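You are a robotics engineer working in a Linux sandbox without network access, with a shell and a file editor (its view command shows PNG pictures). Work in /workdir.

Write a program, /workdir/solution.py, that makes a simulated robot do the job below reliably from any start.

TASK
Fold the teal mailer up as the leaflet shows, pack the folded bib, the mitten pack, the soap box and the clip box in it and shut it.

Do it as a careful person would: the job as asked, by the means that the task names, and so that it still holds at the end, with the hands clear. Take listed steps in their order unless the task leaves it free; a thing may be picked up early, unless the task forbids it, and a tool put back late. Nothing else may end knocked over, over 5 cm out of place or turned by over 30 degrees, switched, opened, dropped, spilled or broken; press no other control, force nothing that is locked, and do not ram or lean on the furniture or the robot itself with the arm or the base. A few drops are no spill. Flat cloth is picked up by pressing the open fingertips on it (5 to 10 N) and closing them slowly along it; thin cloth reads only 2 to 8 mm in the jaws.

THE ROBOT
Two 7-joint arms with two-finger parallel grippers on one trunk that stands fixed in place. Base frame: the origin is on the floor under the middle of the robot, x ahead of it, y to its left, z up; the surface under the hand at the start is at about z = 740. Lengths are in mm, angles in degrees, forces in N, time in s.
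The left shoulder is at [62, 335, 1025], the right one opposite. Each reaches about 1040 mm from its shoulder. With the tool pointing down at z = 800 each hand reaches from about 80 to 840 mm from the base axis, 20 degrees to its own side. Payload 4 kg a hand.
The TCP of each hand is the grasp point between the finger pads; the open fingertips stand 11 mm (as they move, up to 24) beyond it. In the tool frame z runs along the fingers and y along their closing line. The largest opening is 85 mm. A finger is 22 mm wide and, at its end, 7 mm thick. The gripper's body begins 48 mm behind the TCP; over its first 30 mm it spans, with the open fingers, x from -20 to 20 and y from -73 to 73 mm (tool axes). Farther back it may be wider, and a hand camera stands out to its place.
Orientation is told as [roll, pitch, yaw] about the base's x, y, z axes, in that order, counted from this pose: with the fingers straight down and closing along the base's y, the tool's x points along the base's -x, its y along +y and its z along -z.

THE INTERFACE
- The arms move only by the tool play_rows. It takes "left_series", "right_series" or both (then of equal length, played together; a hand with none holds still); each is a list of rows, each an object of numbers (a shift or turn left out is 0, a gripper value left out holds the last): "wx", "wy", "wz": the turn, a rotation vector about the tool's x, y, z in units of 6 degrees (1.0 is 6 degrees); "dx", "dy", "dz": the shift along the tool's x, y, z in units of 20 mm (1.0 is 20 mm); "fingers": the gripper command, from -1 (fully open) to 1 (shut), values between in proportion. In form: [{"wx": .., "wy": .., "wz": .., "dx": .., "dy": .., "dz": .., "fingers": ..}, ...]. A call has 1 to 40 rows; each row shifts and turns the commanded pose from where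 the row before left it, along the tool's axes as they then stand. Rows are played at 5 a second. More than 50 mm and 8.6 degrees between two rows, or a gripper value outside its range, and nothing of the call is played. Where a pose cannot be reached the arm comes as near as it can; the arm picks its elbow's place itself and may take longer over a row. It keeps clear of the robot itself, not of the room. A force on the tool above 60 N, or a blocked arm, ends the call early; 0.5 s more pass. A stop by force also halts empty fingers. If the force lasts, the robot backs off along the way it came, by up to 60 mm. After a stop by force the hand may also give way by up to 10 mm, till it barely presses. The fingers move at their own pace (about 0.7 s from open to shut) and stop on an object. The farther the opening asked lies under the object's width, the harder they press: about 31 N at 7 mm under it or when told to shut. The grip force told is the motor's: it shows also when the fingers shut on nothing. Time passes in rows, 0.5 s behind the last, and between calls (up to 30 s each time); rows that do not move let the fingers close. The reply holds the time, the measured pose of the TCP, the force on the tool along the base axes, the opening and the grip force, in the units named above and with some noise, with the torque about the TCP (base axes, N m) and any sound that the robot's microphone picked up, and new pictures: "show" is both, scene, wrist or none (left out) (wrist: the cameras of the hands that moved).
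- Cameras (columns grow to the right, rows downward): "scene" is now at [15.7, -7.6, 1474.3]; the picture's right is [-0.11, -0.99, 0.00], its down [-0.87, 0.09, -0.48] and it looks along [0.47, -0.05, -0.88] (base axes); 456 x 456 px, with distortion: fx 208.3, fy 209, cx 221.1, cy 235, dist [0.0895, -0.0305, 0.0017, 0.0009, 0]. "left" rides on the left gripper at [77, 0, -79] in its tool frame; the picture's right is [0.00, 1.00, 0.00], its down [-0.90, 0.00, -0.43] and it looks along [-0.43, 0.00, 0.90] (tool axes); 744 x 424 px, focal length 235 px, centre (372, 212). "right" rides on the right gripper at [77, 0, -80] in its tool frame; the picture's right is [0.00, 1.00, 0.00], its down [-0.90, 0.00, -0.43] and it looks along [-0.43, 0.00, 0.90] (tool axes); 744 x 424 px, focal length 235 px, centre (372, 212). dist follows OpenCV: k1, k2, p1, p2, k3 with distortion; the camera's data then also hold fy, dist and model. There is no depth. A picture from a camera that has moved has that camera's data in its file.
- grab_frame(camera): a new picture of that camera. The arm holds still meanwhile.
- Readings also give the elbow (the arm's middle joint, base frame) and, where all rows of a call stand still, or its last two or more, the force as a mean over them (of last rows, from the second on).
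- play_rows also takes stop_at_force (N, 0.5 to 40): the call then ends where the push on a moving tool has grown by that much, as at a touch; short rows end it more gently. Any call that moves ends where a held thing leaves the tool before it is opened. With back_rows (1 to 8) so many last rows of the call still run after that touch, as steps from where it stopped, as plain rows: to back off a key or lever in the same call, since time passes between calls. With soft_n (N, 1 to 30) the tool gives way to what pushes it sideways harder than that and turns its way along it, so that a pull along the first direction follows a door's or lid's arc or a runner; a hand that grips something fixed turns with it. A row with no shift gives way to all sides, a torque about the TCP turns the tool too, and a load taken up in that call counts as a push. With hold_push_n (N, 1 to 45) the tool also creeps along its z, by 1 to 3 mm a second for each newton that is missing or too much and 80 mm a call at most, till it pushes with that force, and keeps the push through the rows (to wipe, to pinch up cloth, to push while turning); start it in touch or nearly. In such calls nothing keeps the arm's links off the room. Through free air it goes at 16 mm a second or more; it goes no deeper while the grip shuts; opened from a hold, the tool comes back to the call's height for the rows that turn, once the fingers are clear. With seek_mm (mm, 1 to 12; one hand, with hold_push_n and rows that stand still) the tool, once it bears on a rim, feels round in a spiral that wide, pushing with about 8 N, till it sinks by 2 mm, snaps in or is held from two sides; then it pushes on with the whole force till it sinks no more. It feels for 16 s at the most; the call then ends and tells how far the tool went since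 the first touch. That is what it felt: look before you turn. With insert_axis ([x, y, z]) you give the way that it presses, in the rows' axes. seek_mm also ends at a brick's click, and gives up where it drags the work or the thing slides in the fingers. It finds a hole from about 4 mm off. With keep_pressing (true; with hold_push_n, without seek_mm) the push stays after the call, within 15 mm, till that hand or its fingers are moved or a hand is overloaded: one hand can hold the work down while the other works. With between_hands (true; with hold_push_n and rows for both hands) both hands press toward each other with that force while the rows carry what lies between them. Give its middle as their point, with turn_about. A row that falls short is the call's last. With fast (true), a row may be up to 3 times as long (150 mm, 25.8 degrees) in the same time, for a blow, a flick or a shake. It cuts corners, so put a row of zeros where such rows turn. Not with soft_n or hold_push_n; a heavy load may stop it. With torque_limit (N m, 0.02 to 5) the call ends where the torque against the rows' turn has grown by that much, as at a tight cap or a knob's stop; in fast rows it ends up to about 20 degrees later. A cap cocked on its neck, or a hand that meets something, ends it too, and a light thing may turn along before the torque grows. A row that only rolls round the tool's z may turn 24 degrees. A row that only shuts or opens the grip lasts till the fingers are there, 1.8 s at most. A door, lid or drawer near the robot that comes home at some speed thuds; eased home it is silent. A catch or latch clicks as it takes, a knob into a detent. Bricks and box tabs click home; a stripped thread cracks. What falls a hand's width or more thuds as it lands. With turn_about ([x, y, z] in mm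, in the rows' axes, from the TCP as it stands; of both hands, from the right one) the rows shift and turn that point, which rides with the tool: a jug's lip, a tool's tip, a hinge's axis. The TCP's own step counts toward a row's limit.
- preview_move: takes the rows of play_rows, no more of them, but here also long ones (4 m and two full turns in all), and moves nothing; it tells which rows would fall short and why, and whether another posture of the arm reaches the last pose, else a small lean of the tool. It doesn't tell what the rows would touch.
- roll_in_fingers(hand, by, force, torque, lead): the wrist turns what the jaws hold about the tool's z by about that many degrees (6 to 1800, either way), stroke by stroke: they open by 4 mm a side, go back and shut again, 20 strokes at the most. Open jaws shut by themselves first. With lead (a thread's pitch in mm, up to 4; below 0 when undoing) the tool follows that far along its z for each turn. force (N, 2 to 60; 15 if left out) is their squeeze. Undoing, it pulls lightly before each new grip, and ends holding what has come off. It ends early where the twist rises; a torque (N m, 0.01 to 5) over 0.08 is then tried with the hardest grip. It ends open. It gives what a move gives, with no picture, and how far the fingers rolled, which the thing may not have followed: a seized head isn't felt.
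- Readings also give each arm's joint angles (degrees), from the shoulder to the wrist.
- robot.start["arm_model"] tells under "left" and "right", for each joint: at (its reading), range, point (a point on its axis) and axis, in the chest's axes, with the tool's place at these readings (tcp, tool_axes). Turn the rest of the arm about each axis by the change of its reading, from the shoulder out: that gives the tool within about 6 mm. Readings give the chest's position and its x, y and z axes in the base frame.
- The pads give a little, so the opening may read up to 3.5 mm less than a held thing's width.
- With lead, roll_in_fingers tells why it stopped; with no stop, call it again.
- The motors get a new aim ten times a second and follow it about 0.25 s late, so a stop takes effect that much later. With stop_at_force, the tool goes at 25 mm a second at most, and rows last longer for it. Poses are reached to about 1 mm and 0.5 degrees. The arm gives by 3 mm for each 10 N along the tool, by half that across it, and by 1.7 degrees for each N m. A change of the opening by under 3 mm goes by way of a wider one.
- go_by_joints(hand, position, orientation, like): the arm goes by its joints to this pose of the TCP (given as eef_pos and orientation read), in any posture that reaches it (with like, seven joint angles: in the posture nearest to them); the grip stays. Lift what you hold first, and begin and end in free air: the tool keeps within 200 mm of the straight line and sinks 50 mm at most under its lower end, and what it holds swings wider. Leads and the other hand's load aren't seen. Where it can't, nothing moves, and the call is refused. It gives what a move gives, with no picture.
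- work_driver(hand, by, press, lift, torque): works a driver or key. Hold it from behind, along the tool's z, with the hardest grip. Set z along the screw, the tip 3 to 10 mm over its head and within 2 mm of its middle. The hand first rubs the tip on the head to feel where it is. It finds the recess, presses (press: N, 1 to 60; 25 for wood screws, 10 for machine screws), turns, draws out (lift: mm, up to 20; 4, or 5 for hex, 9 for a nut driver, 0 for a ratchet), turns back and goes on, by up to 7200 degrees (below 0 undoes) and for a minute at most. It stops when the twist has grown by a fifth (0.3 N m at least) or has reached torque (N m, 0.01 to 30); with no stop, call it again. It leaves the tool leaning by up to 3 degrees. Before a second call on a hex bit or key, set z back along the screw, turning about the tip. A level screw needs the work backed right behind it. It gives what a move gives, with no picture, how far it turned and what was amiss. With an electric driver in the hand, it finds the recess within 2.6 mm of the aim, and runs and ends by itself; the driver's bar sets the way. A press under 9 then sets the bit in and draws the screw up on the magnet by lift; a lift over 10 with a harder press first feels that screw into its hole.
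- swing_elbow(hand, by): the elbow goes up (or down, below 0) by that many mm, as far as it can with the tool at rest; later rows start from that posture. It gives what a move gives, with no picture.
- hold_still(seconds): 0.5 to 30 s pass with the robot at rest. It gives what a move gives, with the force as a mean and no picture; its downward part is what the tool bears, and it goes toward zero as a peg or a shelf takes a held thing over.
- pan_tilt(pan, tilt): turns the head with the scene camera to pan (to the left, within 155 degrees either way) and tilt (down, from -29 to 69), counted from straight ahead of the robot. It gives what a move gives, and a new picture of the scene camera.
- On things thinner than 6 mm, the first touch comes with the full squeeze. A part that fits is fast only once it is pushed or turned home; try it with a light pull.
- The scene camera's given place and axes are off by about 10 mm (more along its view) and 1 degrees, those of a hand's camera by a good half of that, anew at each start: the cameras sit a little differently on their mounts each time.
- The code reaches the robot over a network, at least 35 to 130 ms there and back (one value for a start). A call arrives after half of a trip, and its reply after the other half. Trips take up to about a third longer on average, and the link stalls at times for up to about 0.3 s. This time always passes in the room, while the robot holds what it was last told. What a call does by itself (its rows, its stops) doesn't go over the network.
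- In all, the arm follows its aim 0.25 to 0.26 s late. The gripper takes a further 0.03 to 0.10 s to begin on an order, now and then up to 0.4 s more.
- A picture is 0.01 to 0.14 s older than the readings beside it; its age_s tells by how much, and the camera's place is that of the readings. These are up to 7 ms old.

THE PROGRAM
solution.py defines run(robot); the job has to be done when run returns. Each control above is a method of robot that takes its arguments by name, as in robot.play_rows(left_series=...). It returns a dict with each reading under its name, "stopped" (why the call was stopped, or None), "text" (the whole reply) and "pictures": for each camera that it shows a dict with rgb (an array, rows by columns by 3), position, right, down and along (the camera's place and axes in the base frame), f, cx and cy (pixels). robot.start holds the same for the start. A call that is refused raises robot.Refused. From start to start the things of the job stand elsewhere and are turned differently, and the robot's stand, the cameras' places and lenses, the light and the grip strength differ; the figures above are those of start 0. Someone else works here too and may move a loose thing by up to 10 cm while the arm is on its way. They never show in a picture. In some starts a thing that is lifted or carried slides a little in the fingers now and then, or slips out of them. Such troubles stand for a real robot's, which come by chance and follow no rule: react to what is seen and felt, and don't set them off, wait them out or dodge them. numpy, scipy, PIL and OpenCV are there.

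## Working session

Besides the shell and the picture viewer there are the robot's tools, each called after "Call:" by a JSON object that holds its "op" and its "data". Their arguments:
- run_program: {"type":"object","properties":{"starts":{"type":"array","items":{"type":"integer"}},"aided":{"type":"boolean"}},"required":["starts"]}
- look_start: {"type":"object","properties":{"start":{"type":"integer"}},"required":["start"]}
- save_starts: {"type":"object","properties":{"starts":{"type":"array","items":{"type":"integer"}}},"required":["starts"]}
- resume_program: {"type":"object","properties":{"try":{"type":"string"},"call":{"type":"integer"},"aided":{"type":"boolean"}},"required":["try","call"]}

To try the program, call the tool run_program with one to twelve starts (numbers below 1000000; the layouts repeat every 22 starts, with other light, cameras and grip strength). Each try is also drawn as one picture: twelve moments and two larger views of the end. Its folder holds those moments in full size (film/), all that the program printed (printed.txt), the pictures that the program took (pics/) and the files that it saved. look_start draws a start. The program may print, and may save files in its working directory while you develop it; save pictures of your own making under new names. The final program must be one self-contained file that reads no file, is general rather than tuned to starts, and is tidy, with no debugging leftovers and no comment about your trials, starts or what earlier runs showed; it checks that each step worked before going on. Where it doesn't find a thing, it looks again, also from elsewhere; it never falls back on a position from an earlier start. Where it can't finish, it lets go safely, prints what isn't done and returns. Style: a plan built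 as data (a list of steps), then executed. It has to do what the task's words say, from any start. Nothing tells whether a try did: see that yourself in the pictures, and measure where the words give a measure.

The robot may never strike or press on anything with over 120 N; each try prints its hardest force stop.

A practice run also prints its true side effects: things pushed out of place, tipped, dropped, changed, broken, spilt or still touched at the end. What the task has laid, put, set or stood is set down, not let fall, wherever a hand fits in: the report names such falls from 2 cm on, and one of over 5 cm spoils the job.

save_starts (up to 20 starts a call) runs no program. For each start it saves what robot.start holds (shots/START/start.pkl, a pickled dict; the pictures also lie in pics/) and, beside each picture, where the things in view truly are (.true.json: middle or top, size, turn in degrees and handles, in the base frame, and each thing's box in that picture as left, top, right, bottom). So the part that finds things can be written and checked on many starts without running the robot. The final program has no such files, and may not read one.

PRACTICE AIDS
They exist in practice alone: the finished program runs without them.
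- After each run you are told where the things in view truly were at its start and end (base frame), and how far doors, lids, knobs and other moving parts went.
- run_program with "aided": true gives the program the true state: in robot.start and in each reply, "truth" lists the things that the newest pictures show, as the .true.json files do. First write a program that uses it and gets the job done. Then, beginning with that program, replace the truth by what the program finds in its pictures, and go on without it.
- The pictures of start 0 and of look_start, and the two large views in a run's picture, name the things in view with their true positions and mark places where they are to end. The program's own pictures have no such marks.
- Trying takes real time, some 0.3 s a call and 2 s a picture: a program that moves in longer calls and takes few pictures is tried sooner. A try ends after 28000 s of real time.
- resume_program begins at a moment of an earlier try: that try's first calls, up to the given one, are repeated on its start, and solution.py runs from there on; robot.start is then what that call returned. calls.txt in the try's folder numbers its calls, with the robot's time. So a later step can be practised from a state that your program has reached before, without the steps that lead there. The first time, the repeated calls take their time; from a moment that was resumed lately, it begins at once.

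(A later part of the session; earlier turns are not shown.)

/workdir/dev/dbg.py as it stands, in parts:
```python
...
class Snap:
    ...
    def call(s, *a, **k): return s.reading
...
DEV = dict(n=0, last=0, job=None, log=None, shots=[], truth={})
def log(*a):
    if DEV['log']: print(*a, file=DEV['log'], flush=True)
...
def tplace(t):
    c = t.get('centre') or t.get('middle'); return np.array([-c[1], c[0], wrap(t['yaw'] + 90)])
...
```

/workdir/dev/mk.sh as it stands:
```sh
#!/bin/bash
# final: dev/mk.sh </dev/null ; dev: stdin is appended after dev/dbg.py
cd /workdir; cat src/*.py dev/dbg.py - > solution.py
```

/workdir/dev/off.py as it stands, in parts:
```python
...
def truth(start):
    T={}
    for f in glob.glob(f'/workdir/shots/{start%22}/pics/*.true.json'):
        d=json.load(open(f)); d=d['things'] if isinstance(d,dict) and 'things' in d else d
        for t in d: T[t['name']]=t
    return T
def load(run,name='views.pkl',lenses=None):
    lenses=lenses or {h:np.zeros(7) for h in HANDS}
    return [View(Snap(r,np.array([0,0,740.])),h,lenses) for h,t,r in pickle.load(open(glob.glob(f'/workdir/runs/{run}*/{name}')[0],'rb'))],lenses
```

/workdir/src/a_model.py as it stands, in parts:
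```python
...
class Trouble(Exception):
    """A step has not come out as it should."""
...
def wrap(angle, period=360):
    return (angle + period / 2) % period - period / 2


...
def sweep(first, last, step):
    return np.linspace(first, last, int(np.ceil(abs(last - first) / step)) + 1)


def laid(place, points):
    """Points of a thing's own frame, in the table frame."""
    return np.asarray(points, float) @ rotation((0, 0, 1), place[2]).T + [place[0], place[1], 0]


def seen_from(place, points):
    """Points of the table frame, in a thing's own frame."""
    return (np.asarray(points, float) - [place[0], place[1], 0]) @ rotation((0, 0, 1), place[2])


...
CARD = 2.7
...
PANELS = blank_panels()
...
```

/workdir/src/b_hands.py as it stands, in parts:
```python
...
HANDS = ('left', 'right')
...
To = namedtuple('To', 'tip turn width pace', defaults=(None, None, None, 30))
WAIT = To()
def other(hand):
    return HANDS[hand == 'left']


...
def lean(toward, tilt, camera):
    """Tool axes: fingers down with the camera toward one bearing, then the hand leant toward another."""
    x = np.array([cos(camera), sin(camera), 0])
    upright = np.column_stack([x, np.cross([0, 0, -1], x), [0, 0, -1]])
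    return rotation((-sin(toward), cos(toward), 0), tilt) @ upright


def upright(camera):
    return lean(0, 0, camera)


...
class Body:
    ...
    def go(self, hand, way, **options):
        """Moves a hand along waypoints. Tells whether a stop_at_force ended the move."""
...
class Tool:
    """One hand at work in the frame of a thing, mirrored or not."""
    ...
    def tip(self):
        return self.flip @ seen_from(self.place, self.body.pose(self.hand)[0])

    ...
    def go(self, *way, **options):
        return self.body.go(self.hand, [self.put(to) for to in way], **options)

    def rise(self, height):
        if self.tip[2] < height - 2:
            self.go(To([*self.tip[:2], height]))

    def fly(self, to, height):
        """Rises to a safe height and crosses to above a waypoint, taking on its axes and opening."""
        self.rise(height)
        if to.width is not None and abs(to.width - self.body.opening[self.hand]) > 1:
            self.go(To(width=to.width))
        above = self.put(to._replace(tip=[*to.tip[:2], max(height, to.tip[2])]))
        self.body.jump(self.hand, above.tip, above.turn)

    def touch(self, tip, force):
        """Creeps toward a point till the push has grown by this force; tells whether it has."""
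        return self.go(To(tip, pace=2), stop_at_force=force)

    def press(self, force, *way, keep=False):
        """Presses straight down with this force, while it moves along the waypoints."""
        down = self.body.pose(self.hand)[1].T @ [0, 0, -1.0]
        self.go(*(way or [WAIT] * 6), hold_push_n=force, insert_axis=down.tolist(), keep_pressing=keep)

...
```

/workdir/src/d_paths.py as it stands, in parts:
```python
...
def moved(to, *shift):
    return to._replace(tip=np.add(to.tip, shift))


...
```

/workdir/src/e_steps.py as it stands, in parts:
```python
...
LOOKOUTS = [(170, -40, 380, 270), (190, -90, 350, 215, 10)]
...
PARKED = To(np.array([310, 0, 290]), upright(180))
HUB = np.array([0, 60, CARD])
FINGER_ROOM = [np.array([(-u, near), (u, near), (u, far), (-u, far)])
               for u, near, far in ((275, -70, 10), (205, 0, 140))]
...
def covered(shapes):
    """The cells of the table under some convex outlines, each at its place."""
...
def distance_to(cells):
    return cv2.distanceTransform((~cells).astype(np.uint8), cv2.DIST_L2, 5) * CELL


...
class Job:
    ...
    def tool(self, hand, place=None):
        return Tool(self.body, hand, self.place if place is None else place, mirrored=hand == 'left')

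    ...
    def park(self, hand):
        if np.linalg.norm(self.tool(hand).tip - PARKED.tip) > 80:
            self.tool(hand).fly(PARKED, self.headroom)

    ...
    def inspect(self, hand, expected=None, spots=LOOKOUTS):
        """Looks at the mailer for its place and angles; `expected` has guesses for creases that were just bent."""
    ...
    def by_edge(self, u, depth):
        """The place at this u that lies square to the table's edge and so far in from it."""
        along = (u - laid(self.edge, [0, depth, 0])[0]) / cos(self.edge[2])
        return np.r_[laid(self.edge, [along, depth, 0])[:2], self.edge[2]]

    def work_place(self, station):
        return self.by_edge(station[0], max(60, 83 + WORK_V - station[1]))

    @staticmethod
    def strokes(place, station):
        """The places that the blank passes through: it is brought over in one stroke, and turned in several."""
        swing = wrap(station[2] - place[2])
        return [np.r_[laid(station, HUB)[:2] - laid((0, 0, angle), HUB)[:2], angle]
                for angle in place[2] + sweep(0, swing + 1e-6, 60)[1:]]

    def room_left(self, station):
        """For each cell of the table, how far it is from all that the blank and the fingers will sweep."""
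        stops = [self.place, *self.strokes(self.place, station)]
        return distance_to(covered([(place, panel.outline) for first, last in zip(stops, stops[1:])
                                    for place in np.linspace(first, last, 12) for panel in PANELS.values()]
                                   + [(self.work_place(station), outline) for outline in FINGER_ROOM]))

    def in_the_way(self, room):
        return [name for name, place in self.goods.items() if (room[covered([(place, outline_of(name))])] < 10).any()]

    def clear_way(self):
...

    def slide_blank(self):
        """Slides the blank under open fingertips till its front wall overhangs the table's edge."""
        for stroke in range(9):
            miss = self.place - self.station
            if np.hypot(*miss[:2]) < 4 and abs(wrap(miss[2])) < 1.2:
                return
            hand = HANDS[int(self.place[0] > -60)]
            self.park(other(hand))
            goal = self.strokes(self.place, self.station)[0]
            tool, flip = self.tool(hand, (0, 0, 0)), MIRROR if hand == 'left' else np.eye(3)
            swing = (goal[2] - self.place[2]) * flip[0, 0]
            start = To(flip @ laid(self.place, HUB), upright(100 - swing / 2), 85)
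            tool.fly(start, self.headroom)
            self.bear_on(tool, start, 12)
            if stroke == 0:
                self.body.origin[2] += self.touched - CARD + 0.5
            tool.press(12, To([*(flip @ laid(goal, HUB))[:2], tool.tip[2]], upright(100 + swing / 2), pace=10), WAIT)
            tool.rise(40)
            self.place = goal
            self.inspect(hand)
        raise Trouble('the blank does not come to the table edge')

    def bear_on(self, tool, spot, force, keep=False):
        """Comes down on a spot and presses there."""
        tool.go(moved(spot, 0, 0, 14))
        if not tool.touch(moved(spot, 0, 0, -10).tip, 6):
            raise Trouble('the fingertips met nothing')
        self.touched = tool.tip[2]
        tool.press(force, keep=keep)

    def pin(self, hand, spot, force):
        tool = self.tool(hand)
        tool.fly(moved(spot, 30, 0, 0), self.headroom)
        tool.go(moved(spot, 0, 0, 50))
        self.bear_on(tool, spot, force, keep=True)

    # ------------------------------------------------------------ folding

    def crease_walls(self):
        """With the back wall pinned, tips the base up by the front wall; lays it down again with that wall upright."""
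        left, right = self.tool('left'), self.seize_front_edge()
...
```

```bash
cd /workdir; sed -n 303,335p src/e_steps.py; cat dev/go.sh dev/exp.sh dev/dbg.py; cat dev/off.py
```

```text
            angle = min(self.angles['front'], 90) if not self.grips else 90
            tool, z = self.tool(hand), 38 if angle > 85 else 28
            start = astride_front_wall(angle, u, z)
            start = start._replace(width=start.width + 30, pace=20)
            tool.fly(start, self.headroom)
            tool.go(moved(start, 0, 0, 50)._replace(pace=30), start)
            if angle <= 85:
                tool.go(*(to for step in sweep(angle, 90, 12) for to in (astride_front_wall(step, u, z), WAIT)))
            if 1.5 < tool.grip() < 5:
                self.grips[hand], self.angles['front'] = tool.put(astride_front_wall(90, u, z)), 90
                return
            tool.go(To(width=36), WAIT, WAIT)
            self.inspect(hand, {'front': angle})
        raise Trouble('the front wall is not to be gripped')

    def let_go(self, hand):
        tool = self.tool(hand)
        tool.go(To(width=36), WAIT, WAIT)
        del self.grips[hand]
        tool.rise(130)
        self.inspect(hand)

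    def hand_over(self, hand):
        self.hold_front(hand, 75)
        self.let_go(other(hand))

    def raise_side(self, hand):
        """The holding hand tips the mailer up so that a finger gets under the side flap, which it pushes upright."""
        name, holder = f'{hand} outer', Tool(self.body, other(hand), self.place)
        held = self.grips[other(hand)]
        held = To(seen_from(self.place, held.tip), holder.axes.T @ held.turn)
        for extra in (0, 8, 16):
            tool, start = self.tool(hand), push_side(6)
#!/bin/bash
# dev/go.sh [LAST] | dev/go.sh RUN STEP [LAST]  (prints the call to resume from)
cd /workdir
if [ $# -le 1 ]; then echo "def run(robot): dev_run(robot, ${1:-None})" | dev/mk.sh
else d=$(ls -d runs/$1* | head -1); f=$(printf "%s/s%02d.pkl" $d $2)
python - <<P | dev/mk.sh
import base64,zlib
print("def run(robot):\n    import base64,zlib\n    open('in.pkl','wb').write(zlib.decompress(base64.b64decode(%r)))\n    dev_run(robot, ${3:-None}, 'in.pkl')" % base64.b64encode(zlib.compress(open("$f",'rb').read())))
P
echo $d; grep "^STEP $2 " $d/log.txt; fi
python -c "
import runpy; runpy.run_path('solution.py')"
#!/bin/bash
# dev/exp.sh RUN STEP < code defining test(job): runs test as the only step from that state
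cd /workdir; d=$(ls -d runs/$1* | head -1); f=$(printf "%s/s%02d.pkl" $d $2)
{ cat; python - <<P
import base64,zlib
print("def run(robot):\n    import base64,zlib\n    open('in.pkl','wb').write(zlib.decompress(base64.b64decode(%r)))\n    dev_run(robot, None, 'in.pkl', PLAN[:$2]+(TEST if 'TEST' in globals() else [('test',test)]))" % base64.b64encode(zlib.compress(open("$f",'rb').read())))
P
} | dev/mk.sh; echo $d; grep "^STEP $2 " $d/log.txt
python -c "
import runpy; runpy.run_path('solution.py')"
import pickle, time, sys, traceback
np.set_printoptions(suppress=True, precision=1, linewidth=200)
ARM_MODEL={'left': {'at': [-0.33, 15.91, -32.97, 84.52, 8.66, 82.13, 147.18], 'range': [[-175.0, 175.0], [-126.0, 126.0], [-175.0, 175.0], [2.0, 145.0], [-175.0, 175.0], [-117.0, 117.0], [-175.0, 175.0]], 'point': [[60.0, 330.0, -128.4], [60.0, 335.4, 0.0], [117.6, 342.1, 202.3], [171.9, 337.0, 405.6], [342.1, 219.7, 378.0], [430.2, 162.7, 363.5], [430.1, 162.6, 196.0]], 'axis': [[0.0, 0.0, -1.0], [-0.0057, 1.0, 0.0], [0.2741, 0.0016, 0.9617], [0.5186, 0.8419, -0.1492], [0.8324, -0.537, -0.137], [0.5421, 0.8403, 0.0], [0.0, 0.0001, -1.0]], 'slides': [False, False, False, False, False, False, False], 'tcp': [430.1, 162.6, 54.0], 'tool_axes': [[-1.0, 0.0001, 0.0], [0.0001, 1.0, 0.0001], [0.0, 0.0001, -1.0]]}, 'right': {'at': [-28.29, 29.45, -64.08, 83.18, 26.46, 83.59, 144.27], 'range': [[-175.0, 175.0], [-126.0, 126.0], [-175.0, 175.0], [2.0, 145.0], [-175.0, 175.0], [-117.0, 117.0], [-175.0, 175.0]], 'point': [[60.0, -330.0, -128.4], [57.5, -334.7, 0.0], [145.5, -389.4, 183.2], [233.5, -433.6, 369.2], [398.7, -308.0, 349.1], [484.2, -246.4, 337.5], [484.4, -246.2, 170.0]], 'axis': [[0.0, 0.0, 1.0], [0.474, 0.8805, 0.0], [-0.4329, 0.233, -0.8708], [-0.4825, 0.7561, 0.4422], [-0.8075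, -0.5796, 0.11], [-0.5832, 0.8123, -0.0008], [-0.0018, -0.0003, 1.0]], 'slides': [False, False, False, False, False, False, False], 'tcp': [484.6, -246.2, 28.0], 'tool_axes': [[-1.0, 0.0011, -0.0018], [0.0011, 1.0, 0.0003], [0.0018, 0.0003, -1.0]]}}
class Snap:
    """what a View needs, for offline use"""
    def __init__(s, reading, origin): s.reading, s.origin = reading, origin
    def call(s, *a, **k): return s.reading
    measured, width, pose = Body.measured, Body.width, Body.pose
DEV = dict(n=0, last=0, job=None, log=None, shots=[], truth={})
def log(*a):
    if DEV['log']: print(*a, file=DEV['log'], flush=True)
def ab(n):
    n = n.replace('wall top', 'top').replace('lid wing', 'wing').replace(' wall', '').replace(' flap', '')
    return n
def short(n): return ''.join(w[0] for w in n.split()).upper() if ' ' in n else n[:2].capitalize()
def tplace(t):
    c = t.get('centre') or t.get('middle'); return np.array([-c[1], c[0], wrap(t['yaw'] + 90)])
def instrument():
    call, fitted, view_init = Body.call, Job.fitted, View.__init__
    def logged(s, control, **a):
        try: r = call(s, control, **a)
        finally: DEV['n'] += 1
        if control != 'grab_frame':
            DEV['last'] = DEV['n']; job = DEV['job']
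            h = a.get('hand') or ('left' if 'left_series' in a else 'right')
            if control != 'hold_still' and job:
                t = job.tool(h)
                extra = ' | '.join(l for l in r['text'].split('\n') if not re.match(r'(left_|right_|time_s|chest|head|left joints|right joints)', l))[:160]
                log(f"{DEV['n']} {r['time_s']:.0f}s {control[:4]} {h[0]} tip{t.tip} F{t.force} w{t.width} j7 {r[h+'_joint angles'][6]:.0f} oF{job.tool(other(h)).force} {extra}")
        else:
            DEV['truth'] = {t['name']: t for t in r.get('truth', [])}
            job = DEV['job']
            keep = {k: v for k, v in r.items() if k != 'pictures'}; keep['pictures'] = {a['camera']: r['pictures'][a['camera']]}
            pickle.dump(dict(hand=a['camera'], reading=keep, origin=s.origin, place=job.place, angles=dict(job.angles), locked=set(job.locked), lenses=dict(job.lenses), goods=dict(job.goods)), open(f"v{DEV['n']:03d}.pkl", 'wb'))
        return r
    def logfit(s, views, place, expected):
        t0 = time.time(); ok = fitted(s, views, place, expected); T = DEV['truth']
        sup = s.card.support(views, s.place, s.angles)
        true = {ab(n[12:]): t['now'] for n, t in T.items() if 'now' in t}
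        text = ' '.join(f"{short(n)}={s.angles.get(n,0):.0f}" + (f"/{true[n]:.0f}" if n in true else '') for n in PANELS
                        if (n in s.angles and n not in s.locked) or (n in true and abs(true[n] - s.angles.get(n, 0)) > 4))
        err = s.place - tplace(T['teal mailer']) if 'teal mailer' in T else ''
        log(f"   {DEV['n']} FIT {ok} sup {sup.mean() if len(sup) else 0:.2f}/{len(sup)} {s.place} err{err} t{T.get('teal mailer',{}).get('tilt','')} {text} ({time.time()-t0:.1f}s)")
        return ok
    Body.call, Job.fitted = logged, logfit
    global find_good
    fg = find_good
    def logfind(views, name, *a):
        place, score = fg(views, name, *a); T = DEV['truth']
        err = ''
        if name in T and place is not None: err = place - tplace(T[name]); err[2] = wrap(err[2], 180)
        log(f"   {DEV['n']} GOOD {name} {place} {score:.2f} err{err}"); return place, score
    find_good = logfind
def dev_run(robot, last=None, state=None, plan=None):
    DEV['log'] = open('log.txt', 'w'); instrument(); t0 = time.time()
    robot.start.setdefault('arm_model', ARM_MODEL)
    job = Job(robot); first = 0
    if state:
        d = pickle.load(open(state, 'rb')); first = d['index']; DEV['n'] = DEV['last'] = d['last']
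        job.__dict__.update(d['job']); job.body.__dict__.update(d['body'])
        job.grips = {h: To(*g) for h, g in job.grips.items()}
    DEV['job'] = job; plan = plan or PLAN
    for index, (what, step, *arguments) in list(enumerate(plan))[first:last]:
        J = {k: v for k, v in job.__dict__.items() if k not in ('body', 'card')}; J['grips'] = {h: tuple(g) for h, g in job.grips.items()}
        pickle.dump(dict(index=index, last=DEV['last'], job=J, body={k: getattr(job.body, k) for k in ('origin', 'aim', 'opening')}), open(f's{index:02d}.pkl', 'wb'))
        log(f"STEP {index} {what} call {DEV['last']} real {time.time()-t0:.0f}s")
        try: step(job, *arguments)
        except Trouble as e:
            log('TROUBLE', e); print(index, what, 'TROUBLE', e); break
        except Exception:
            log(traceback.format_exc()); print(index, what, traceback.format_exc()[-600:]); break
    else:
        print('done', f'{time.time()-t0:.0f}s')
        if last is None and plan is PLAN: job.clear_hands()
import glob, json, sys, time
for f in sorted(glob.glob('/workdir/src/*.py')): exec(open(f).read())
exec(open('/workdir/dev/dbg.py').read())
from PIL import Image
def truth(start):
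    T={}
    for f in glob.glob(f'/workdir/shots/{start%22}/pics/*.true.json'):
        d=json.load(open(f)); d=d['things'] if isinstance(d,dict) and 'things' in d else d
        for t in d: T[t['name']]=t
    return T
def load(run,name='views.pkl',lenses=None):
    lenses=lenses or {h:np.zeros(7) for h in HANDS}
    return [View(Snap(r,np.array([0,0,740.])),h,lenses) for h,t,r in pickle.load(open(glob.glob(f'/workdir/runs/{run}*/{name}')[0],'rb'))],lenses
```

```bash
cd /workdir; ls runs | tail; ls shots
```

```text
043_start3
043_start4
043_start5
043_start6
043_start7
043_start8
043_start9
044_start7
045_start7
046_start7
0
1
10
11
12
13
14
15
16
17
18
19
2
20
21
3
4
5
6
7
8
9
```

```bash
cd /workdir; cat runs/046_start7/log.txt | cut -c1-170 | head -70; python - <<'E'
exec(open('/workdir/dev/off.py').read())
for s in range(22):
    T=truth(s); print(s, tplace(T['teal mailer']))
E
```

```text
STEP 2 test call 21 real 0s
22 79s play l tip[ 351.6 -127.6  150. ] F[-0.9 -0.8 -0.8] w52.7 j7 72 oF[-0.1 -0.  -0.4] 
23 82s go_b l tip[309.4   0.2 289.4] F[-0.3 -1.4 -0.6] w52.7 j7 100 oF[0.  0.  0.2] 
24 84s go_b r tip[134.5   0.4 149.3] F[-0.1  0.1  1.1] w85.1 j7 28 oF[ 0.2  0.6 -0.1] 
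25 86s play r tip[135.6  -0.8  18.5] F[-0.6 -0.9  0.4] w85.1 j7 21 oF[ 0.2 -0.7  0.5] 
26 89s play r tip[135.5   0.3   2.6] F[ 0.6 -0.4  0.1] w85.1 j7 21 oF[ 1.1 -0.2  0.1] stopped in row 11 (right hand): the force on the tool changed by as much as was aske
27 90s play r tip[135.5   0.5   2.6] F[ 1.8 -3.5 12.6] w85.9 j7 21 oF[-0.5 -0.4  0.1] 
28 92s play r tip[119.7  -8.    2. ] F[ 3.6  1.4 11.6] w86.4 j7 34 oF[-0.4 -0.7  0.1] 
29 93s play r tip[117.9 -10.2   9. ] F[ 0.4 -0.   0.9] w85.2 j7 35 oF[0.2 0.  0.2] stopped in row 2 (right hand): the held thing left the tool; the commanded pose is now 
31 94s play r tip[137.5  -2.5  41.4] F[-0.6  0.5  0.2] w85.2 j7 29 oF[-0.4 -0.1 -0.5] 
32 95s play r tip[133.6   1.5  17.1] F[ 1.4 -0.   1.2] w85.2 j7 28 oF[ 0.1  0.5 -0.7] 
33 97s play r tip[132.5   0.5   2.8] F[-0.2 -0.3  0.8] w85.2 j7 27 oF[0.2 0.4 0.8] stopped in row 10 (right hand): the force on the tool changed by as much as was asked; 
34 99s play r tip[132.6   0.9   2.5] F[ 0.  -0.4 11.6] w85.7 j7 27 oF[-0.6 -0.8 -0.3] 
35 100s play r tip[132.1 -14.3   2.2] F[-1.6  3.4 12.1] w86.4 j7 18 oF[0.5 0.6 0.2] 
36 101s play r tip[133.7 -16.5  13.4] F[-0.7  0.6  2.3] w85.0 j7 19 oF[ 0.7 -0.5 -0.7] stopped in row 2 (right hand): the held thing left the tool; the commanded pose is 
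38 102s play r tip[136.8  -2.8  41.7] F[0.8 0.1 0. ] w85.0 j7 24 oF[ 0.1 -0.5  0.2] 
39 103s play r tip[135.3   0.6  17.1] F[-0.7  0.3  0.5] w85.0 j7 23 oF[ 0.6 -0.9  0.5] 
40 105s play r tip[134.2   1.9   2.7] F[0.9 0.3 1.1] w85.0 j7 23 oF[0.  0.4 0.7] stopped in row 10 (right hand): the force on the tool changed by as much as was asked; th
41 107s play r tip[134.1   2.    2.1] F[ 4.5 -3.2 19.1] w85.5 j7 23 oF[-0.2  0.2 -0.2] 
42 108s play r tip[129.5  16.    2.2] F[-1.9 -5.8 18.6] w86.4 j7 31 oF[-0.2  0.3 -0.6] 
43 110s play r tip[133.3  18.6  29.2] F[ 0.  -0.3 -0.3] w85.3 j7 32 oF[ 0.2 -0.4  0.4] 
45 111s play r tip[205.4   2.3  43.8] F[ 0.1  0.4 -0.3] w85.3 j7 35 oF[ 0.5 -0.7 -1.2] 
46 112s play r tip[205.5  -2.2  14.8] F[ 0.3  0.1 -0.1] w85.3 j7 33 oF[-0.3  0.1  0.7] 
47 114s play r tip[201.9  -1.3   2.7] F[0.5 0.  1.1] w85.3 j7 32 oF[-0.2  0.5 -0.5] stopped in row 10 (right hand): the force on the tool changed by as much as was asked;
48 116s play r tip[201.8  -1.1   2.5] F[ 1.8 -3.7 12.9] w85.6 j7 32 oF[-0.1  0.9  0.4] 
49 118s play r tip[195.1 -47.5   1.9] F[ 0.1  3.9 11.2] w86.5 j7 14 oF[ 0.4 -0.1  0.8] 
50 119s play r tip[196.6 -50.2  12.6] F[-0.5 -0.   0.9] w85.3 j7 15 oF[ 0.5  1.1 -0.3] stopped in row 2 (right hand): the held thing left the tool; the commanded pose is 
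52 120s play r tip[204.5   0.4  42.9] F[-0.3 -0.3 -0.5] w85.3 j7 25 oF[0.8 0.5 0.3] 
53 121s play r tip[204.3   0.1  15.7] F[-0.5  0.1  0.4] w85.3 j7 23 oF[0.3 0.4 0.3] 
54 123s play r tip[204.4  -0.2   2.6] F[ 0.7 -0.6  1. ] w85.3 j7 22 oF[ 0.4 -0.1  0.3] stopped in row 10 (right hand): the force on the tool changed by as much as was ask
55 125s play r tip[204.3  -0.1   2.7] F[ 1.3 -1.5  6. ] w85.7 j7 22 oF[-0.3 -0.5  0.4] 
56 127s play r tip[196.8  52.    2.2] F[-0.4 -1.7  7. ] w85.7 j7 40 oF[-0.4 -1.4  0.2] 
57 128s play r tip[197.   50.8  37.9] F[ 0.3 -0.1 -0.3] w85.2 j7 42 oF[ 0.1  0.1 -0.6] 
59 130s play r tip[135.5   1.   42.7] F[0.4 0.2 0. ] w85.2 j7 30 oF[-0.5  0.5 -0.3] 
60 130s play r tip[133.7   1.   16.5] F[ 0.6  0.2 -0.6] w85.2 j7 28 oF[-0.1  0.2 -0.3] 
61 133s play r tip[135.2   1.2   2.7] F[ 0.7 -0.4  1.6] w85.2 j7 28 oF[-0.9  0.2  0.6] stopped in row 10 (right hand): the force on the tool changed by as much as was ask
62 135s play r tip[135.1   1.8   2.4] F[ 2.  -3.7 11. ] w85.8 j7 28 oF[-0.1  0.4  0.4] 
63 136s play r tip[135.3  -1.2   2.2] F[-0.3  2.5 10.2] w86.1 j7 27 oF[0.5 0.8 0.4] 
64 137s play r tip[135.7  -4.   34.2] F[ 0.1 -0.4 -0.4] w85.4 j7 29 oF[-0.1 -0.8 -0.9] 
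66 138s play r tip[135.3  -0.6  43.3] F[-1.  -0.5  0.2] w85.4 j7 29 oF[-0.5  0.8  0.1] 
67 138s play r tip[134.    1.6  17. ] F[-1.1  1.2  0.2] w85.4 j7 28 oF[ 1.1 -0.4 -0.1] 
68 141s play r tip[136.6  -0.3   2.9] F[-0.   0.1  0.9] w85.4 j7 28 oF[ 0.3 -0.6 -0.3] stopped in row 10 (right hand): the force on the tool changed by as much as was ask
69 143s play r tip[136.6  -0.2   2.6] F[ 2.2 -2.4 12.6] w85.6 j7 28 oF[0.5 0.2 0.5] 
70 144s play r tip[106.6  -8.3   2.3] F[ 3.2 -0.3 12.4] w86.4 j7 9 oF[ 0.3 -0.2 -0.7] 
71 145s play r tip[107.1  -9.4  31.9] F[-0.1 -0.1 -0.2] w85.5 j7 11 oF[ 0.5 -0.1  0.2] 
73 146s play r tip[133.9   0.2  44.6] F[ 0.6 -0.3 -0.2] w85.5 j7 20 oF[-0.3  0.3 -0.1] 
74 147s play r tip[133.1  -3.6  17. ] F[-0.5 -0.6  0.3] w85.5 j7 18 oF[-0.4  0.3  0.1] 
75 150s play r tip[134.3   0.6   2.9] F[ 0.5 -1.2  2. ] w85.5 j7 18 oF[-0.3 -0.6 -0.4] stopped in row 11 (right hand): the force on the tool changed by as much as was ask
76 152s play r tip[134.2   1.    2.5] F[ 2.4 -1.3 11.2] w85.5 j7 18 oF[-0.1 -0.5  0.8] 
77 154s play r tip[150.5  14.7   1.9] F[-3.7 -2.9 13.1] w86.2 j7 36 oF[-0.6 -0.5  0.5] 
78 155s play r tip[152.8  15.9  12.1] F[-1.5  0.8  2. ] w85.3 j7 36 oF[-0.4 -0.1 -0.1] stopped in row 2 (right hand): the held thing left the tool; the commanded pose is 
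0 [ 63. 590. -17.]
1 [ 10. 592. -36.]
2 [-111.  525.   -6.]
3 [370. 507. -50.]
4 [ -4. 521. -14.]
5 [-45. 511.  11.]
6 [-91. 534. -13.]
7 [ 49. 571. -23.]
8 [ 25. 610.   4.]
9 [-102.  572.   14.]
10 [ 21. 591.   9.]
11 [   6.  586. -125.]
12 [-204.  559.  -56.]
13 [ 16. 498.  21.]
14 [-24. 504.  -7.]
15 [  8. 599.  11.]
16 [ 49. 532.   1.]
17 [118. 583. -13.]
18 [ 50. 477. -28.]
19 [-16. 575. -27.]
20 [  1. 562.   1.]
21 [135. 506.   8.]
```

```bash
cd /workdir; dev/exp.sh 045 2 <<'E'
def test(job):
    job.park('left')
    def now():
        job.body.call('grab_frame', camera='right'); return tplace(DEV['truth']['teal mailer'])
    t = job.tool('right'); t.fly(To([60,0,150], upright(180), 85), 150)
    place = now()
    for label, spot, turn, width, force, hold, move, pace in [
        ('closed pos', (60,0), upright(180), 0, 12, False, (0,-30), 6),
        ('closed hold', (60,0), upright(180), 0, 12, True, (0,30), 6),
        ('closed 30', (60,0), upright(180), 0, 30, True, (0,-30), 6),
        ('open across', (60,0), upright(180), 85, 12, True, (-30,0), 6),
        ('open along', (60,0), upright(180), 85, 12, True, (0,30), 6),
        ('open pos', (60,0), upright(180), 85, 12, False, (30,0), 6),
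        ('half', (60,0), upright(180), 50, 12, True, (0,-30), 6),
        ('lean side', (60,0), lean(0,25,180), 85, 12, True, (0,30), 6),
        ('lean pad', (60,0), lean(-90,25,180), 50, 12, True, (0,-30), 6),
        ('slow', (60,0), upright(180), 85, 12, True, (-30,0), 1.5),
        ('light', (60,0), upright(180), 85, 3, True, (30,0), 6),
        ]:
        t = job.tool('right', place)
        t.go(To([*spot, 50], turn, width), WAIT, WAIT, To([*spot, 25]), WAIT)
        t.touch([*spot, -8], 6)
        t.press(force)
        a = t.tip.copy()
        if hold: t.press(force, To(a + [*move, 0], pace=pace), WAIT, WAIT)
        else: t.go(To(a + [*move, -force/3.], pace=pace), WAIT, WAIT)
        b, f = t.tip.copy(), t.force
        mid = now()
        t.rise(50)
        new = now()
        log('RES', label, 'finger', b - a, 'F', f, 'card', seen_from(place, laid(mid, [*spot,0]))[:2]-spot, seen_from(place, laid(new, [*spot,0]))[:2]-spot, 'turn', round(new[2]-place[2],1))
        place = new
E
```

```text
runs/045_start7
STEP 2 slide the blank to the table edge call 21 real 95s
```

Call:
{"op": "resume_program", "data": {"try": "runs/045_start7", "call": 21, "aided": true}}

```text
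start 7: the program ran to its end; ended at 200 s after 81 calls; force stops 0; side effects: none; picture: runs/047_start7/film.png
truly, at the start (base frame, mm): teal mailer middle [571.0, -49.0, 741.0], turned -113.0 degrees; folded bib middle [800.0, 93.0, 748.0], turned -18.0 degrees; teal mailer inside top [575.0, -51.0, 743.0], turned -113.0 degrees; mitten pack middle [685.0, 249.0, 748.0], turned -63.0 degrees; soap box middle [561.0, -410.0, 749.0], turned 12.0 degrees; clip box middle [728.0, -416.0, 748.0], turned 45.0 degrees; teal mailer right inner wall middle [492.0, -238.0, 741.0], turned to 0.0 degrees (shut 90.0, open 0.0); teal mailer right wall top middle [506.0, -206.0, 741.0], turned to 0.0 degrees (shut 90.0, open 0.0); teal mailer right outer wall middle [519.0, -174.0, 741.0], turned to -0.0 degrees (shut 90.0, open 0.0); teal mailer left front ear middle [536.0, 103.0, 741.0], turned to -0.0 degrees (shut 90.0, open 0.0); teal mailer right front ear middle [439.0, -131.0, 741.0], turned to -0.0 degrees (shut 90.0, open 0.0); teal mailer front wall middle [486.0, -14.0, 741.0], turned to 0.0 degrees (shut 90.0, open 0.0); teal mailer right back ear middle [606.0, -201.0, 741.0], turned to 0.0 degrees (shut 90.0, open 0.0); teal mailer left outer wall middle [623.0, 75.0, 741.0], turned to -0.0 degrees (shut 90.0, open 0.0); teal mailer left wall top middle [637.0, 108.0, 741.0], turned to 0.0 degrees (shut 90.0, open 0.0); teal mailer left inner wall middle [650.0, 139.0, 741.0], turned to 0.0 degrees (shut 90.0, open 0.0)
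truly, at the end (base frame, mm): teal mailer middle [577.0, -36.0, 741.0], turned -113.0 degrees; folded bib middle [589.0, 323.0, 748.0], turned -89.0 degrees; teal mailer inside top [581.0, -38.0, 743.0], turned -113.0 degrees; mitten pack middle [685.0, 249.0, 748.0], turned -63.0 degrees; soap box middle [561.0, -410.0, 749.0], turned 12.0 degrees; clip box middle [728.0, -416.0, 748.0], turned 45.0 degrees; teal mailer right outer wall middle [524.0, -160.0, 742.0], turned to 0.0 degrees (shut 90.0, open 0.0); teal mailer right wall top middle [510.0, -192.0, 742.0], turned to 0.0 degrees (shut 90.0, open 0.0); teal mailer right front ear middle [444.0, -117.0, 742.0], turned to 0.0 degrees (shut 90.0, open 0.0); teal mailer right back ear middle [610.0, -188.0, 742.0], turned to 0.1 degrees (shut 90.0, open 0.0); teal mailer front wall middle [493.0, 0.0, 742.0], turned to 0.1 degrees (shut 90.0, open 0.0); teal mailer back wall middle [662.0, -72.0, 741.0], turned to 0.0 degrees (shut 90.0, open 0.0); teal mailer right inner wall middle [497.0, -224.0, 742.0], turned to -0.0 degrees (shut 90.0, open 0.0); teal mailer right lid wing middle [700.0, -214.0, 742.0], turned to 0.0 degrees (shut 90.0, open 0.0); teal mailer lid middle [745.0, -108.0, 741.0], turned to -0.0 degrees (shut 90.0, open 0.0); teal mailer left outer wall middle [630.0, 88.0, 742.0], turned to 0.0 degrees (shut 90.0, open 0.0)
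truly, parts that move: teal mailer right inner wall turns from 90 (shut) to 0 (open) degrees: 0 at the start, 0 to 0 on the way, -0 at the end; teal mailer right wall top turns from 90 (shut) to 0 (open) degrees: 0 at the start, 0 to 0 on the way, 0 at the end; teal mailer right outer wall turns from 90 (shut) to 0 (open) degrees: -0 at the start, -0 to 0.2 on the way, 0 at the end; teal mailer left front ear turns from 90 (shut) to 0 (open) degrees: -0 at the start, -0 to 0.3 on the way, 0.3 at the end; teal mailer right front ear turns from 90 (shut) to 0 (open) degrees: -0 at the start, -0 to -0 on the way, 0 at the end; teal mailer front wall turns from 90 (shut) to 0 (open) degrees: 0 at the start, 0 to 0.2 on the way, 0.1 at the end; teal mailer right back ear turns from 90 (shut) to 0 (open) degrees: 0 at the start, 0 to 0.1 on the way, 0.1 at the end; teal mailer left outer wall turns from 90 (shut) to 0 (open) degrees: -0 at the start, -0 to 0.3 on the way, 0 at the end
done 147s
```

```bash
cd /workdir; grep RES runs/047*/log.txt
```

```text
RES closed pos finger [ -3.9 -23.5  -0.2] F [ 0.2  5.4 17.4] card [ -3.2 -15.5] [ -2.8 -16.4] turn 0.0
RES closed hold finger [-3.1 28.4  0.2] F [-0.2 -3.4 11.7] card [-1.5 18.9] [-1.5 18.9] turn 0.0
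RES closed 30 finger [ -4.2 -18.8  -0.2] F [ 1.1  9.3 28.1] card [ -3.8 -11.4] [ -2.8 -16.4] turn 0.0
RES open across finger [-29.3   1.9  -0.7] F [ 3.1  1.3 10.7] card [-19.6   1.5] [-19.6   1.5] turn -1.0
RES open along finger [-2.2 26.1 -0.1] F [ 0.2 -5.1 13.3] card [-2.5 16.4] [-1.5 16.8] turn 1.0
RES open pos finger [24.8 -0.6 -0.4] F [-5.2 -0.3 12.2] card [16.2  0.3] [18.4  0.2] turn 0.0
RES half finger [ -1.3 -26.   -0.1] F [-0.1  3.4 12.5] card [ -1.8 -14.8] [ -1.4 -15.7] turn -1.0
RES lean side finger [-2.3 25.9 -0. ] F [-0.3 -4.7 13.4] card [-2.9 17.3] [-1.9 17.7] turn 1.0
RES lean pad finger [  1.1 -24.9 -10.2] F [ 1.2  3.2 11.2] card [-0.  -8.7] [ 0.4 -8.5] turn 0.0
RES slow finger [-28.5   2.4  -0.7] F [ 4.5 -0.6 11.9] card [-19.2   0.6] [-19.2   0.6] turn -1.0
RES light finger [30.4 -0.3  0.3] F [-1.4  0.7  2.7] card [17.   2.1] [17.   2.1] turn 1.0
```

```bash
cd /workdir
python - <<'E'
import re
p='src/e_steps.py'; s=open(p).read()
a=s.index("    @staticmethod\n    def strokes"); b=s.index("    def in_the_way")
s=s[:a]+'''    def room_left(self, station):
        """For each cell of the table, how far it is from all that the blank and the fingers will sweep."""
        swing = wrap(self.place[2] - station[2])
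        stops = [station + [*(self.place - station)[:2], swing], station + [0, 0, swing], station,
                 self.work_place(station)]
        return distance_to(covered([(place, panel.outline) for first, last in zip(stops, stops[1:])
                                    for place in np.linspace(first, last, 16) for panel in PANELS.values()]
                                   + [(stops[-1], outline) for outline in FINGER_ROOM]))

'''+s[b:]
a=s.index("    def slide_blank"); b=s.index("    def pin(")
s=s[:a]+'''    def slide_blank(self):
        """Shifts and turns the blank, stroke by stroke, till its front wall overhangs the table's edge."""
        for _ in range(18):
            swing, shift = wrap(self.station[2] - self.place[2]), (self.station - self.place)[:2]
            off = abs(seen_from(self.station, [*self.place[:2], 0])[:2]) / [12, 5]
            if off.max() > (1 if abs(swing) < 3 else 4):
                self.stroke(0, np.r_[shift * min(1, 140 / np.linalg.norm(shift)), 0])
            elif abs(swing) >= 3:
                self.stroke(-132 * np.sign(swing), np.r_[0, 0, swing / np.ceil(abs(swing) / 24)])
            else:
                return
        raise Trouble('the blank does not come to the table edge')

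    def stroke(self, u, change):
        """Drags the blank under the open fingertips, set down at this u. They slip, so they go farther than it."""
        first, last = (laid(place, [u, 0, CARD]) for place in (self.place, self.place + change))
        hand = HANDS[int(first[0] + last[0] > 0)]
        bearing = 270 + self.station[2]
        if u:
            easy = 165 if hand == 'right' else 15
            bearing = easy + wrap(self.place[2] + change[2] / 2 - easy, 180)
        slip = (last - first) * (0.25 + 1.5 / np.linalg.norm(last - first))
        start = To(first - slip, upright(bearing - 0.9 * change[2]), 85)
        self.park(other(hand))
        tool = Tool(self.body, hand)
        tool.fly(start, self.headroom)
        self.body.origin[2] += (self.bear_on(tool, start, 10) - CARD) / 2
        tool.press(10, To([*(last + slip)[:2], tool.tip[2]], upright(bearing + 0.9 * change[2]), pace=6), WAIT, WAIT)
        tool.rise(230)
        self.place = self.place + change
        self.inspect(hand, spots=[None, *LOOKOUTS])

    @staticmethod
    def bear_on(tool, spot, force, keep=False):
        """Comes down on a spot and presses there. Gives the height of the touch."""
        tool.go(moved(spot, 0, 0, 14))
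        if not tool.touch(moved(spot, 0, 0, -10).tip, 6):
            raise Trouble('the fingertips met nothing')
        height = tool.tip[2]
        tool.press(force, keep=keep)
        return height

'''+s[b:]
s=s.replace("HUB = np.array([0, 60, CARD])\n","")
open(p,'w').write(s)
E
cat > /tmp/t.py <<'E'
exec(open('/workdir/dev/off.py').read())
import pickle
d=pickle.load(open(glob.glob('/workdir/runs/045*/s01.pkl')[0],'rb')); print(d['job']['edge'], d['job']['place'])
E
python /tmp/t.py; dev/go.sh 045 2 9
```

```text
[ 51.1 419.8   0. ] [ 51.1 571.8 -22.7]
runs/045_start7
STEP 2 slide the blank to the table edge call 21 real 95s
```

Call:
{"op": "resume_program", "data": {"try": "runs/045_start7", "call": 21, "aided": true}}

```text
start 7: the program ran to its end; ended at 120 s after 18 calls; force stops 0; side effects: none; picture: runs/048_start7/film.png
truly, at the start (base frame, mm): teal mailer middle [571.0, -49.0, 741.0], turned -113.0 degrees; folded bib middle [800.0, 93.0, 748.0], turned -18.0 degrees; teal mailer inside top [575.0, -51.0, 743.0], turned -113.0 degrees; mitten pack middle [685.0, 249.0, 748.0], turned -63.0 degrees; soap box middle [561.0, -410.0, 749.0], turned 12.0 degrees; clip box middle [728.0, -416.0, 748.0], turned 45.0 degrees; teal mailer right inner wall middle [492.0, -238.0, 741.0], turned to 0.0 degrees (shut 90.0, open 0.0); teal mailer right wall top middle [506.0, -206.0, 741.0], turned to 0.0 degrees (shut 90.0, open 0.0); teal mailer right outer wall middle [519.0, -174.0, 741.0], turned to -0.0 degrees (shut 90.0, open 0.0); teal mailer left front ear middle [536.0, 103.0, 741.0], turned to -0.0 degrees (shut 90.0, open 0.0); teal mailer right front ear middle [439.0, -131.0, 741.0], turned to -0.0 degrees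 (shut 90.0, open 0.0); teal mailer front wall middle [486.0, -14.0, 741.0], turned to 0.0 degrees (shut 90.0, open 0.0); teal mailer right back ear middle [606.0, -201.0, 741.0], turned to 0.0 degrees (shut 90.0, open 0.0); teal mailer left outer wall middle [623.0, 75.0, 741.0], turned to -0.0 degrees (shut 90.0, open 0.0); teal mailer left wall top middle [637.0, 108.0, 741.0], turned to 0.0 degrees (shut 90.0, open 0.0); teal mailer left inner wall middle [650.0, 139.0, 741.0], turned to 0.0 degrees (shut 90.0, open 0.0)
truly, at the end (base frame, mm): teal mailer middle [481.0, 5.0, 742.0], turned -100.0 degrees; folded bib middle [589.0, 323.0, 748.0], turned -89.0 degrees; teal mailer inside top [485.0, 4.0, 743.0], turned -100.0 degrees; mitten pack middle [685.0, 249.0, 748.0], turned -63.0 degrees; soap box middle [561.0, -410.0, 749.0], turned 12.0 degrees; clip box middle [728.0, -416.0, 748.0], turned 45.0 degrees; teal mailer left outer wall middle [504.0, 138.0, 741.0], turned to -0.0 degrees (shut 90.0, open 0.0); teal mailer left inner wall middle [516.0, 206.0, 742.0], turned to -0.0 degrees (shut 90.0, open 0.0); teal mailer left front ear middle [413.0, 145.0, 742.0], turned to 0.1 degrees (shut 90.0, open 0.0); teal mailer back wall middle [572.0, -11.0, 741.0], turned to 0.0 degrees (shut 90.0, open 0.0); teal mailer front wall middle [390.0, 20.0, 742.0], turned to 0.1 degrees (shut 90.0, open 0.0); teal mailer left lid wing middle [681.0, 87.0, 742.0], turned to 0.2 degrees (shut 90.0, open 0.0); teal mailer lid middle [661.0, -26.0, 741.0], turned to 0.0 degrees (shut 90.0, open 0.0); teal mailer right outer wall middle [458.0, -128.0, 742.0], turned to -0.0 degrees (shut 90.0, open 0.0); teal mailer right back ear middle [549.0, -136.0, 742.0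], turned to 0.0 degrees (shut 90.0, open 0.0); teal mailer right front ear middle [370.0, -105.0, 742.0], turned to 0.0 degrees (shut 90.0, open 0.0)
truly, parts that move: teal mailer right inner wall turns from 90 (shut) to 0 (open) degrees: 0 at the start, 0 to 0 on the way, -0 at the end; teal mailer right wall top turns from 90 (shut) to 0 (open) degrees: 0 at the start, 0 to 0 on the way, -0 at the end; teal mailer right outer wall turns from 90 (shut) to 0 (open) degrees: -0 at the start, -0 to -0 on the way, -0 at the end; teal mailer left front ear turns from 90 (shut) to 0 (open) degrees: -0 at the start, -0 to 0.1 on the way, 0.1 at the end; teal mailer right front ear turns from 90 (shut) to 0 (open) degrees: -0 at the start, -0 to -0 on the way, 0 at the end; teal mailer front wall turns from 90 (shut) to 0 (open) degrees: 0 at the start, 0 to 0.1 on the way, 0.1 at the end; teal mailer right back ear turns from 90 (shut) to 0 (open) degrees: 0 at the start, 0 to 0 on the way, 0 at the end; teal mailer left outer wall turns from 90 (shut) to 0 (open) degrees: -0 at the start, -0 to -0 on the way, -0 at the end
2 slide the blank to the table edge TROUBLE play_rows was refused: row 1 steps farther than a row can; nothing moved
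```

```bash
cd /workdir; cat > dev/l.sh <<'E'
#!/bin/bash
# dev/l.sh RUN [N]: summary of a log + last N lines
f=$(ls -d /workdir/runs/$1* | head -1)/log.txt
grep -E "STEP|FIT|GOOD|TROUBLE|RES|stopped.*(blocked|above|over)|heard" $f | grep -v "as much as was" | cut -c1-${W:-170}
[ -n "$2" ] && { echo ...; tail -n $2 $f | cut -c1-${W:-170}; }
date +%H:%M
E
chmod +x dev/l.sh; dev/l.sh 048 8
```

```text
STEP 2 slide the blank to the table edge call 21 real 0s
   30 FIT True sup 0.99/760 [ -3.7 483.8 -26.4] err[ 3.3  0.8 -0.4] t0  (0.5s)
TROUBLE play_rows was refused: row 1 steps farther than a row can; nothing moved
...
32 107s play l tip[299.   83.1 290.1] F[ 0.3 -1.5  0.6] w84.9 j7 100 oF[-0.1 -1.3 -0.3] 
33 110s go_b l tip[132.8   9.3 150.4] F[ 0.2 -0.4  0.1] w84.9 j7 72 oF[0.2 0.3 0.4] 
34 112s play l tip[133.4   6.8  13.3] F[-0.3 -0.2 -1.2] w84.9 j7 66 oF[0.3 0.5 0.5] 
35 114s play l tip[133.6  10.3   2.7] F[ 0.1 -0.5  1.3] w84.9 j7 65 oF[-0.7 -0.4  0.8] stopped in row 11 (left hand): the force on the tool changed by as much as was aske
36 116s play l tip[133.6  10.5   2.6] F[ 0.6 -1.9  9.1] w85.5 j7 65 oF[0.8 0.2 0.1] 
37 119s play l tip[126.7 -35.2   2. ] F[-1.   3.1  9. ] w86.5 j7 40 oF[-1.  -0.9 -0.6] 
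38 120s play l tip[125.1 -36.7  23.1] F[-0.2 -0.9  1.7] w84.8 j7 42 oF[ 0.2 -0.1  0.3] stopped in row 3 (left hand): the held thing left the tool; the commanded pose is n
TROUBLE play_rows was refused: row 1 steps farther than a row can; nothing moved
22:07
```

```bash
cd /workdir; cat runs/048*/log.txt | cut -c1-260 | head -14; grep "left the tool" runs/048*/log.txt; cat runs/048*/calls.txt | tail -8 | cut -c1-300
```

```text
STEP 2 slide the blank to the table edge call 21 real 0s
22 79s play l tip[ 351.8 -127.8  149.9] F[-0.8 -0.7 -0.3] w52.7 j7 72 oF[-0.1 -0.  -0.4] 
23 82s go_b l tip[309.9   0.1 289.5] F[-0.3 -1.2 -0.9] w52.7 j7 100 oF[ 0.  -0.1  0.2] 
24 87s go_b r tip[  5.2  22.4 149.8] F[-0.6  0.4  0.3] w85.1 j7 137 oF[-0.1 -0.3 -0.2] 
25 89s play r tip[ 5.8 22.3 17.6] F[ 0.3 -0.4 -0.4] w85.1 j7 133 oF[ 0.3 -0.5  0.1] 
26 91s play r tip[ 6.1 23.8  2.6] F[ 0.2 -0.5  0.3] w85.1 j7 133 oF[ 0.5 -0.1 -0.1] stopped in row 11 (right hand): the force on the tool changed by as much as was asked; the commanded pose now lies on the row's line, as far along as the tool g
27 93s play r tip[ 5.7 23.8  2.4] F[ 3.4 -1.2 10. ] w85.3 j7 132 oF[-0.3  0.   0.5] 
28 99s play r tip[ -27.1 -103.2    2.5] F[-0.2  3.4  7.5] w86.0 j7 117 oF[ 0.9 -0.3  0.8] 
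29 101s play r tip[ -25.4 -105.9  222.4] F[-0.8  0.7  0.4] w85.4 j7 124 oF[-0.2 -0.2  0.2] 
   30 FIT True sup 0.99/760 [ -3.7 483.8 -26.4] err[ 3.3  0.8 -0.4] t0  (0.5s)
31 106s go_b r tip[310.3   0.1 290.5] F[-0.6  0.   0.2] w85.4 j7 53 oF[-0.3  0.1  0.4] 
32 107s play l tip[299.   83.1 290.1] F[ 0.3 -1.5  0.6] w84.9 j7 100 oF[-0.1 -1.3 -0.3] 
33 110s go_b l tip[132.8   9.3 150.4] F[ 0.2 -0.4  0.1] w84.9 j7 72 oF[0.2 0.3 0.4] 
34 112s play l tip[133.4   6.8  13.3] F[-0.3 -0.2 -1.2] w84.9 j7 66 oF[0.3 0.5 0.5] 
38 120s play l tip[125.1 -36.7  23.1] F[-0.2 -0.9  1.7] w84.8 j7 42 oF[ 0.2 -0.1  0.3] stopped in row 3 (left hand): the held thing left the tool; the commanded pose is now the measured one
31 106.1 s go_by_joints
32 107.0 s play_rows
33 110.2 s go_by_joints
34 111.8 s play_rows
35 114.5 s play_rows
36 116.3 s play_rows
37 119.1 s play_rows
38 120.1 s play_rows
```

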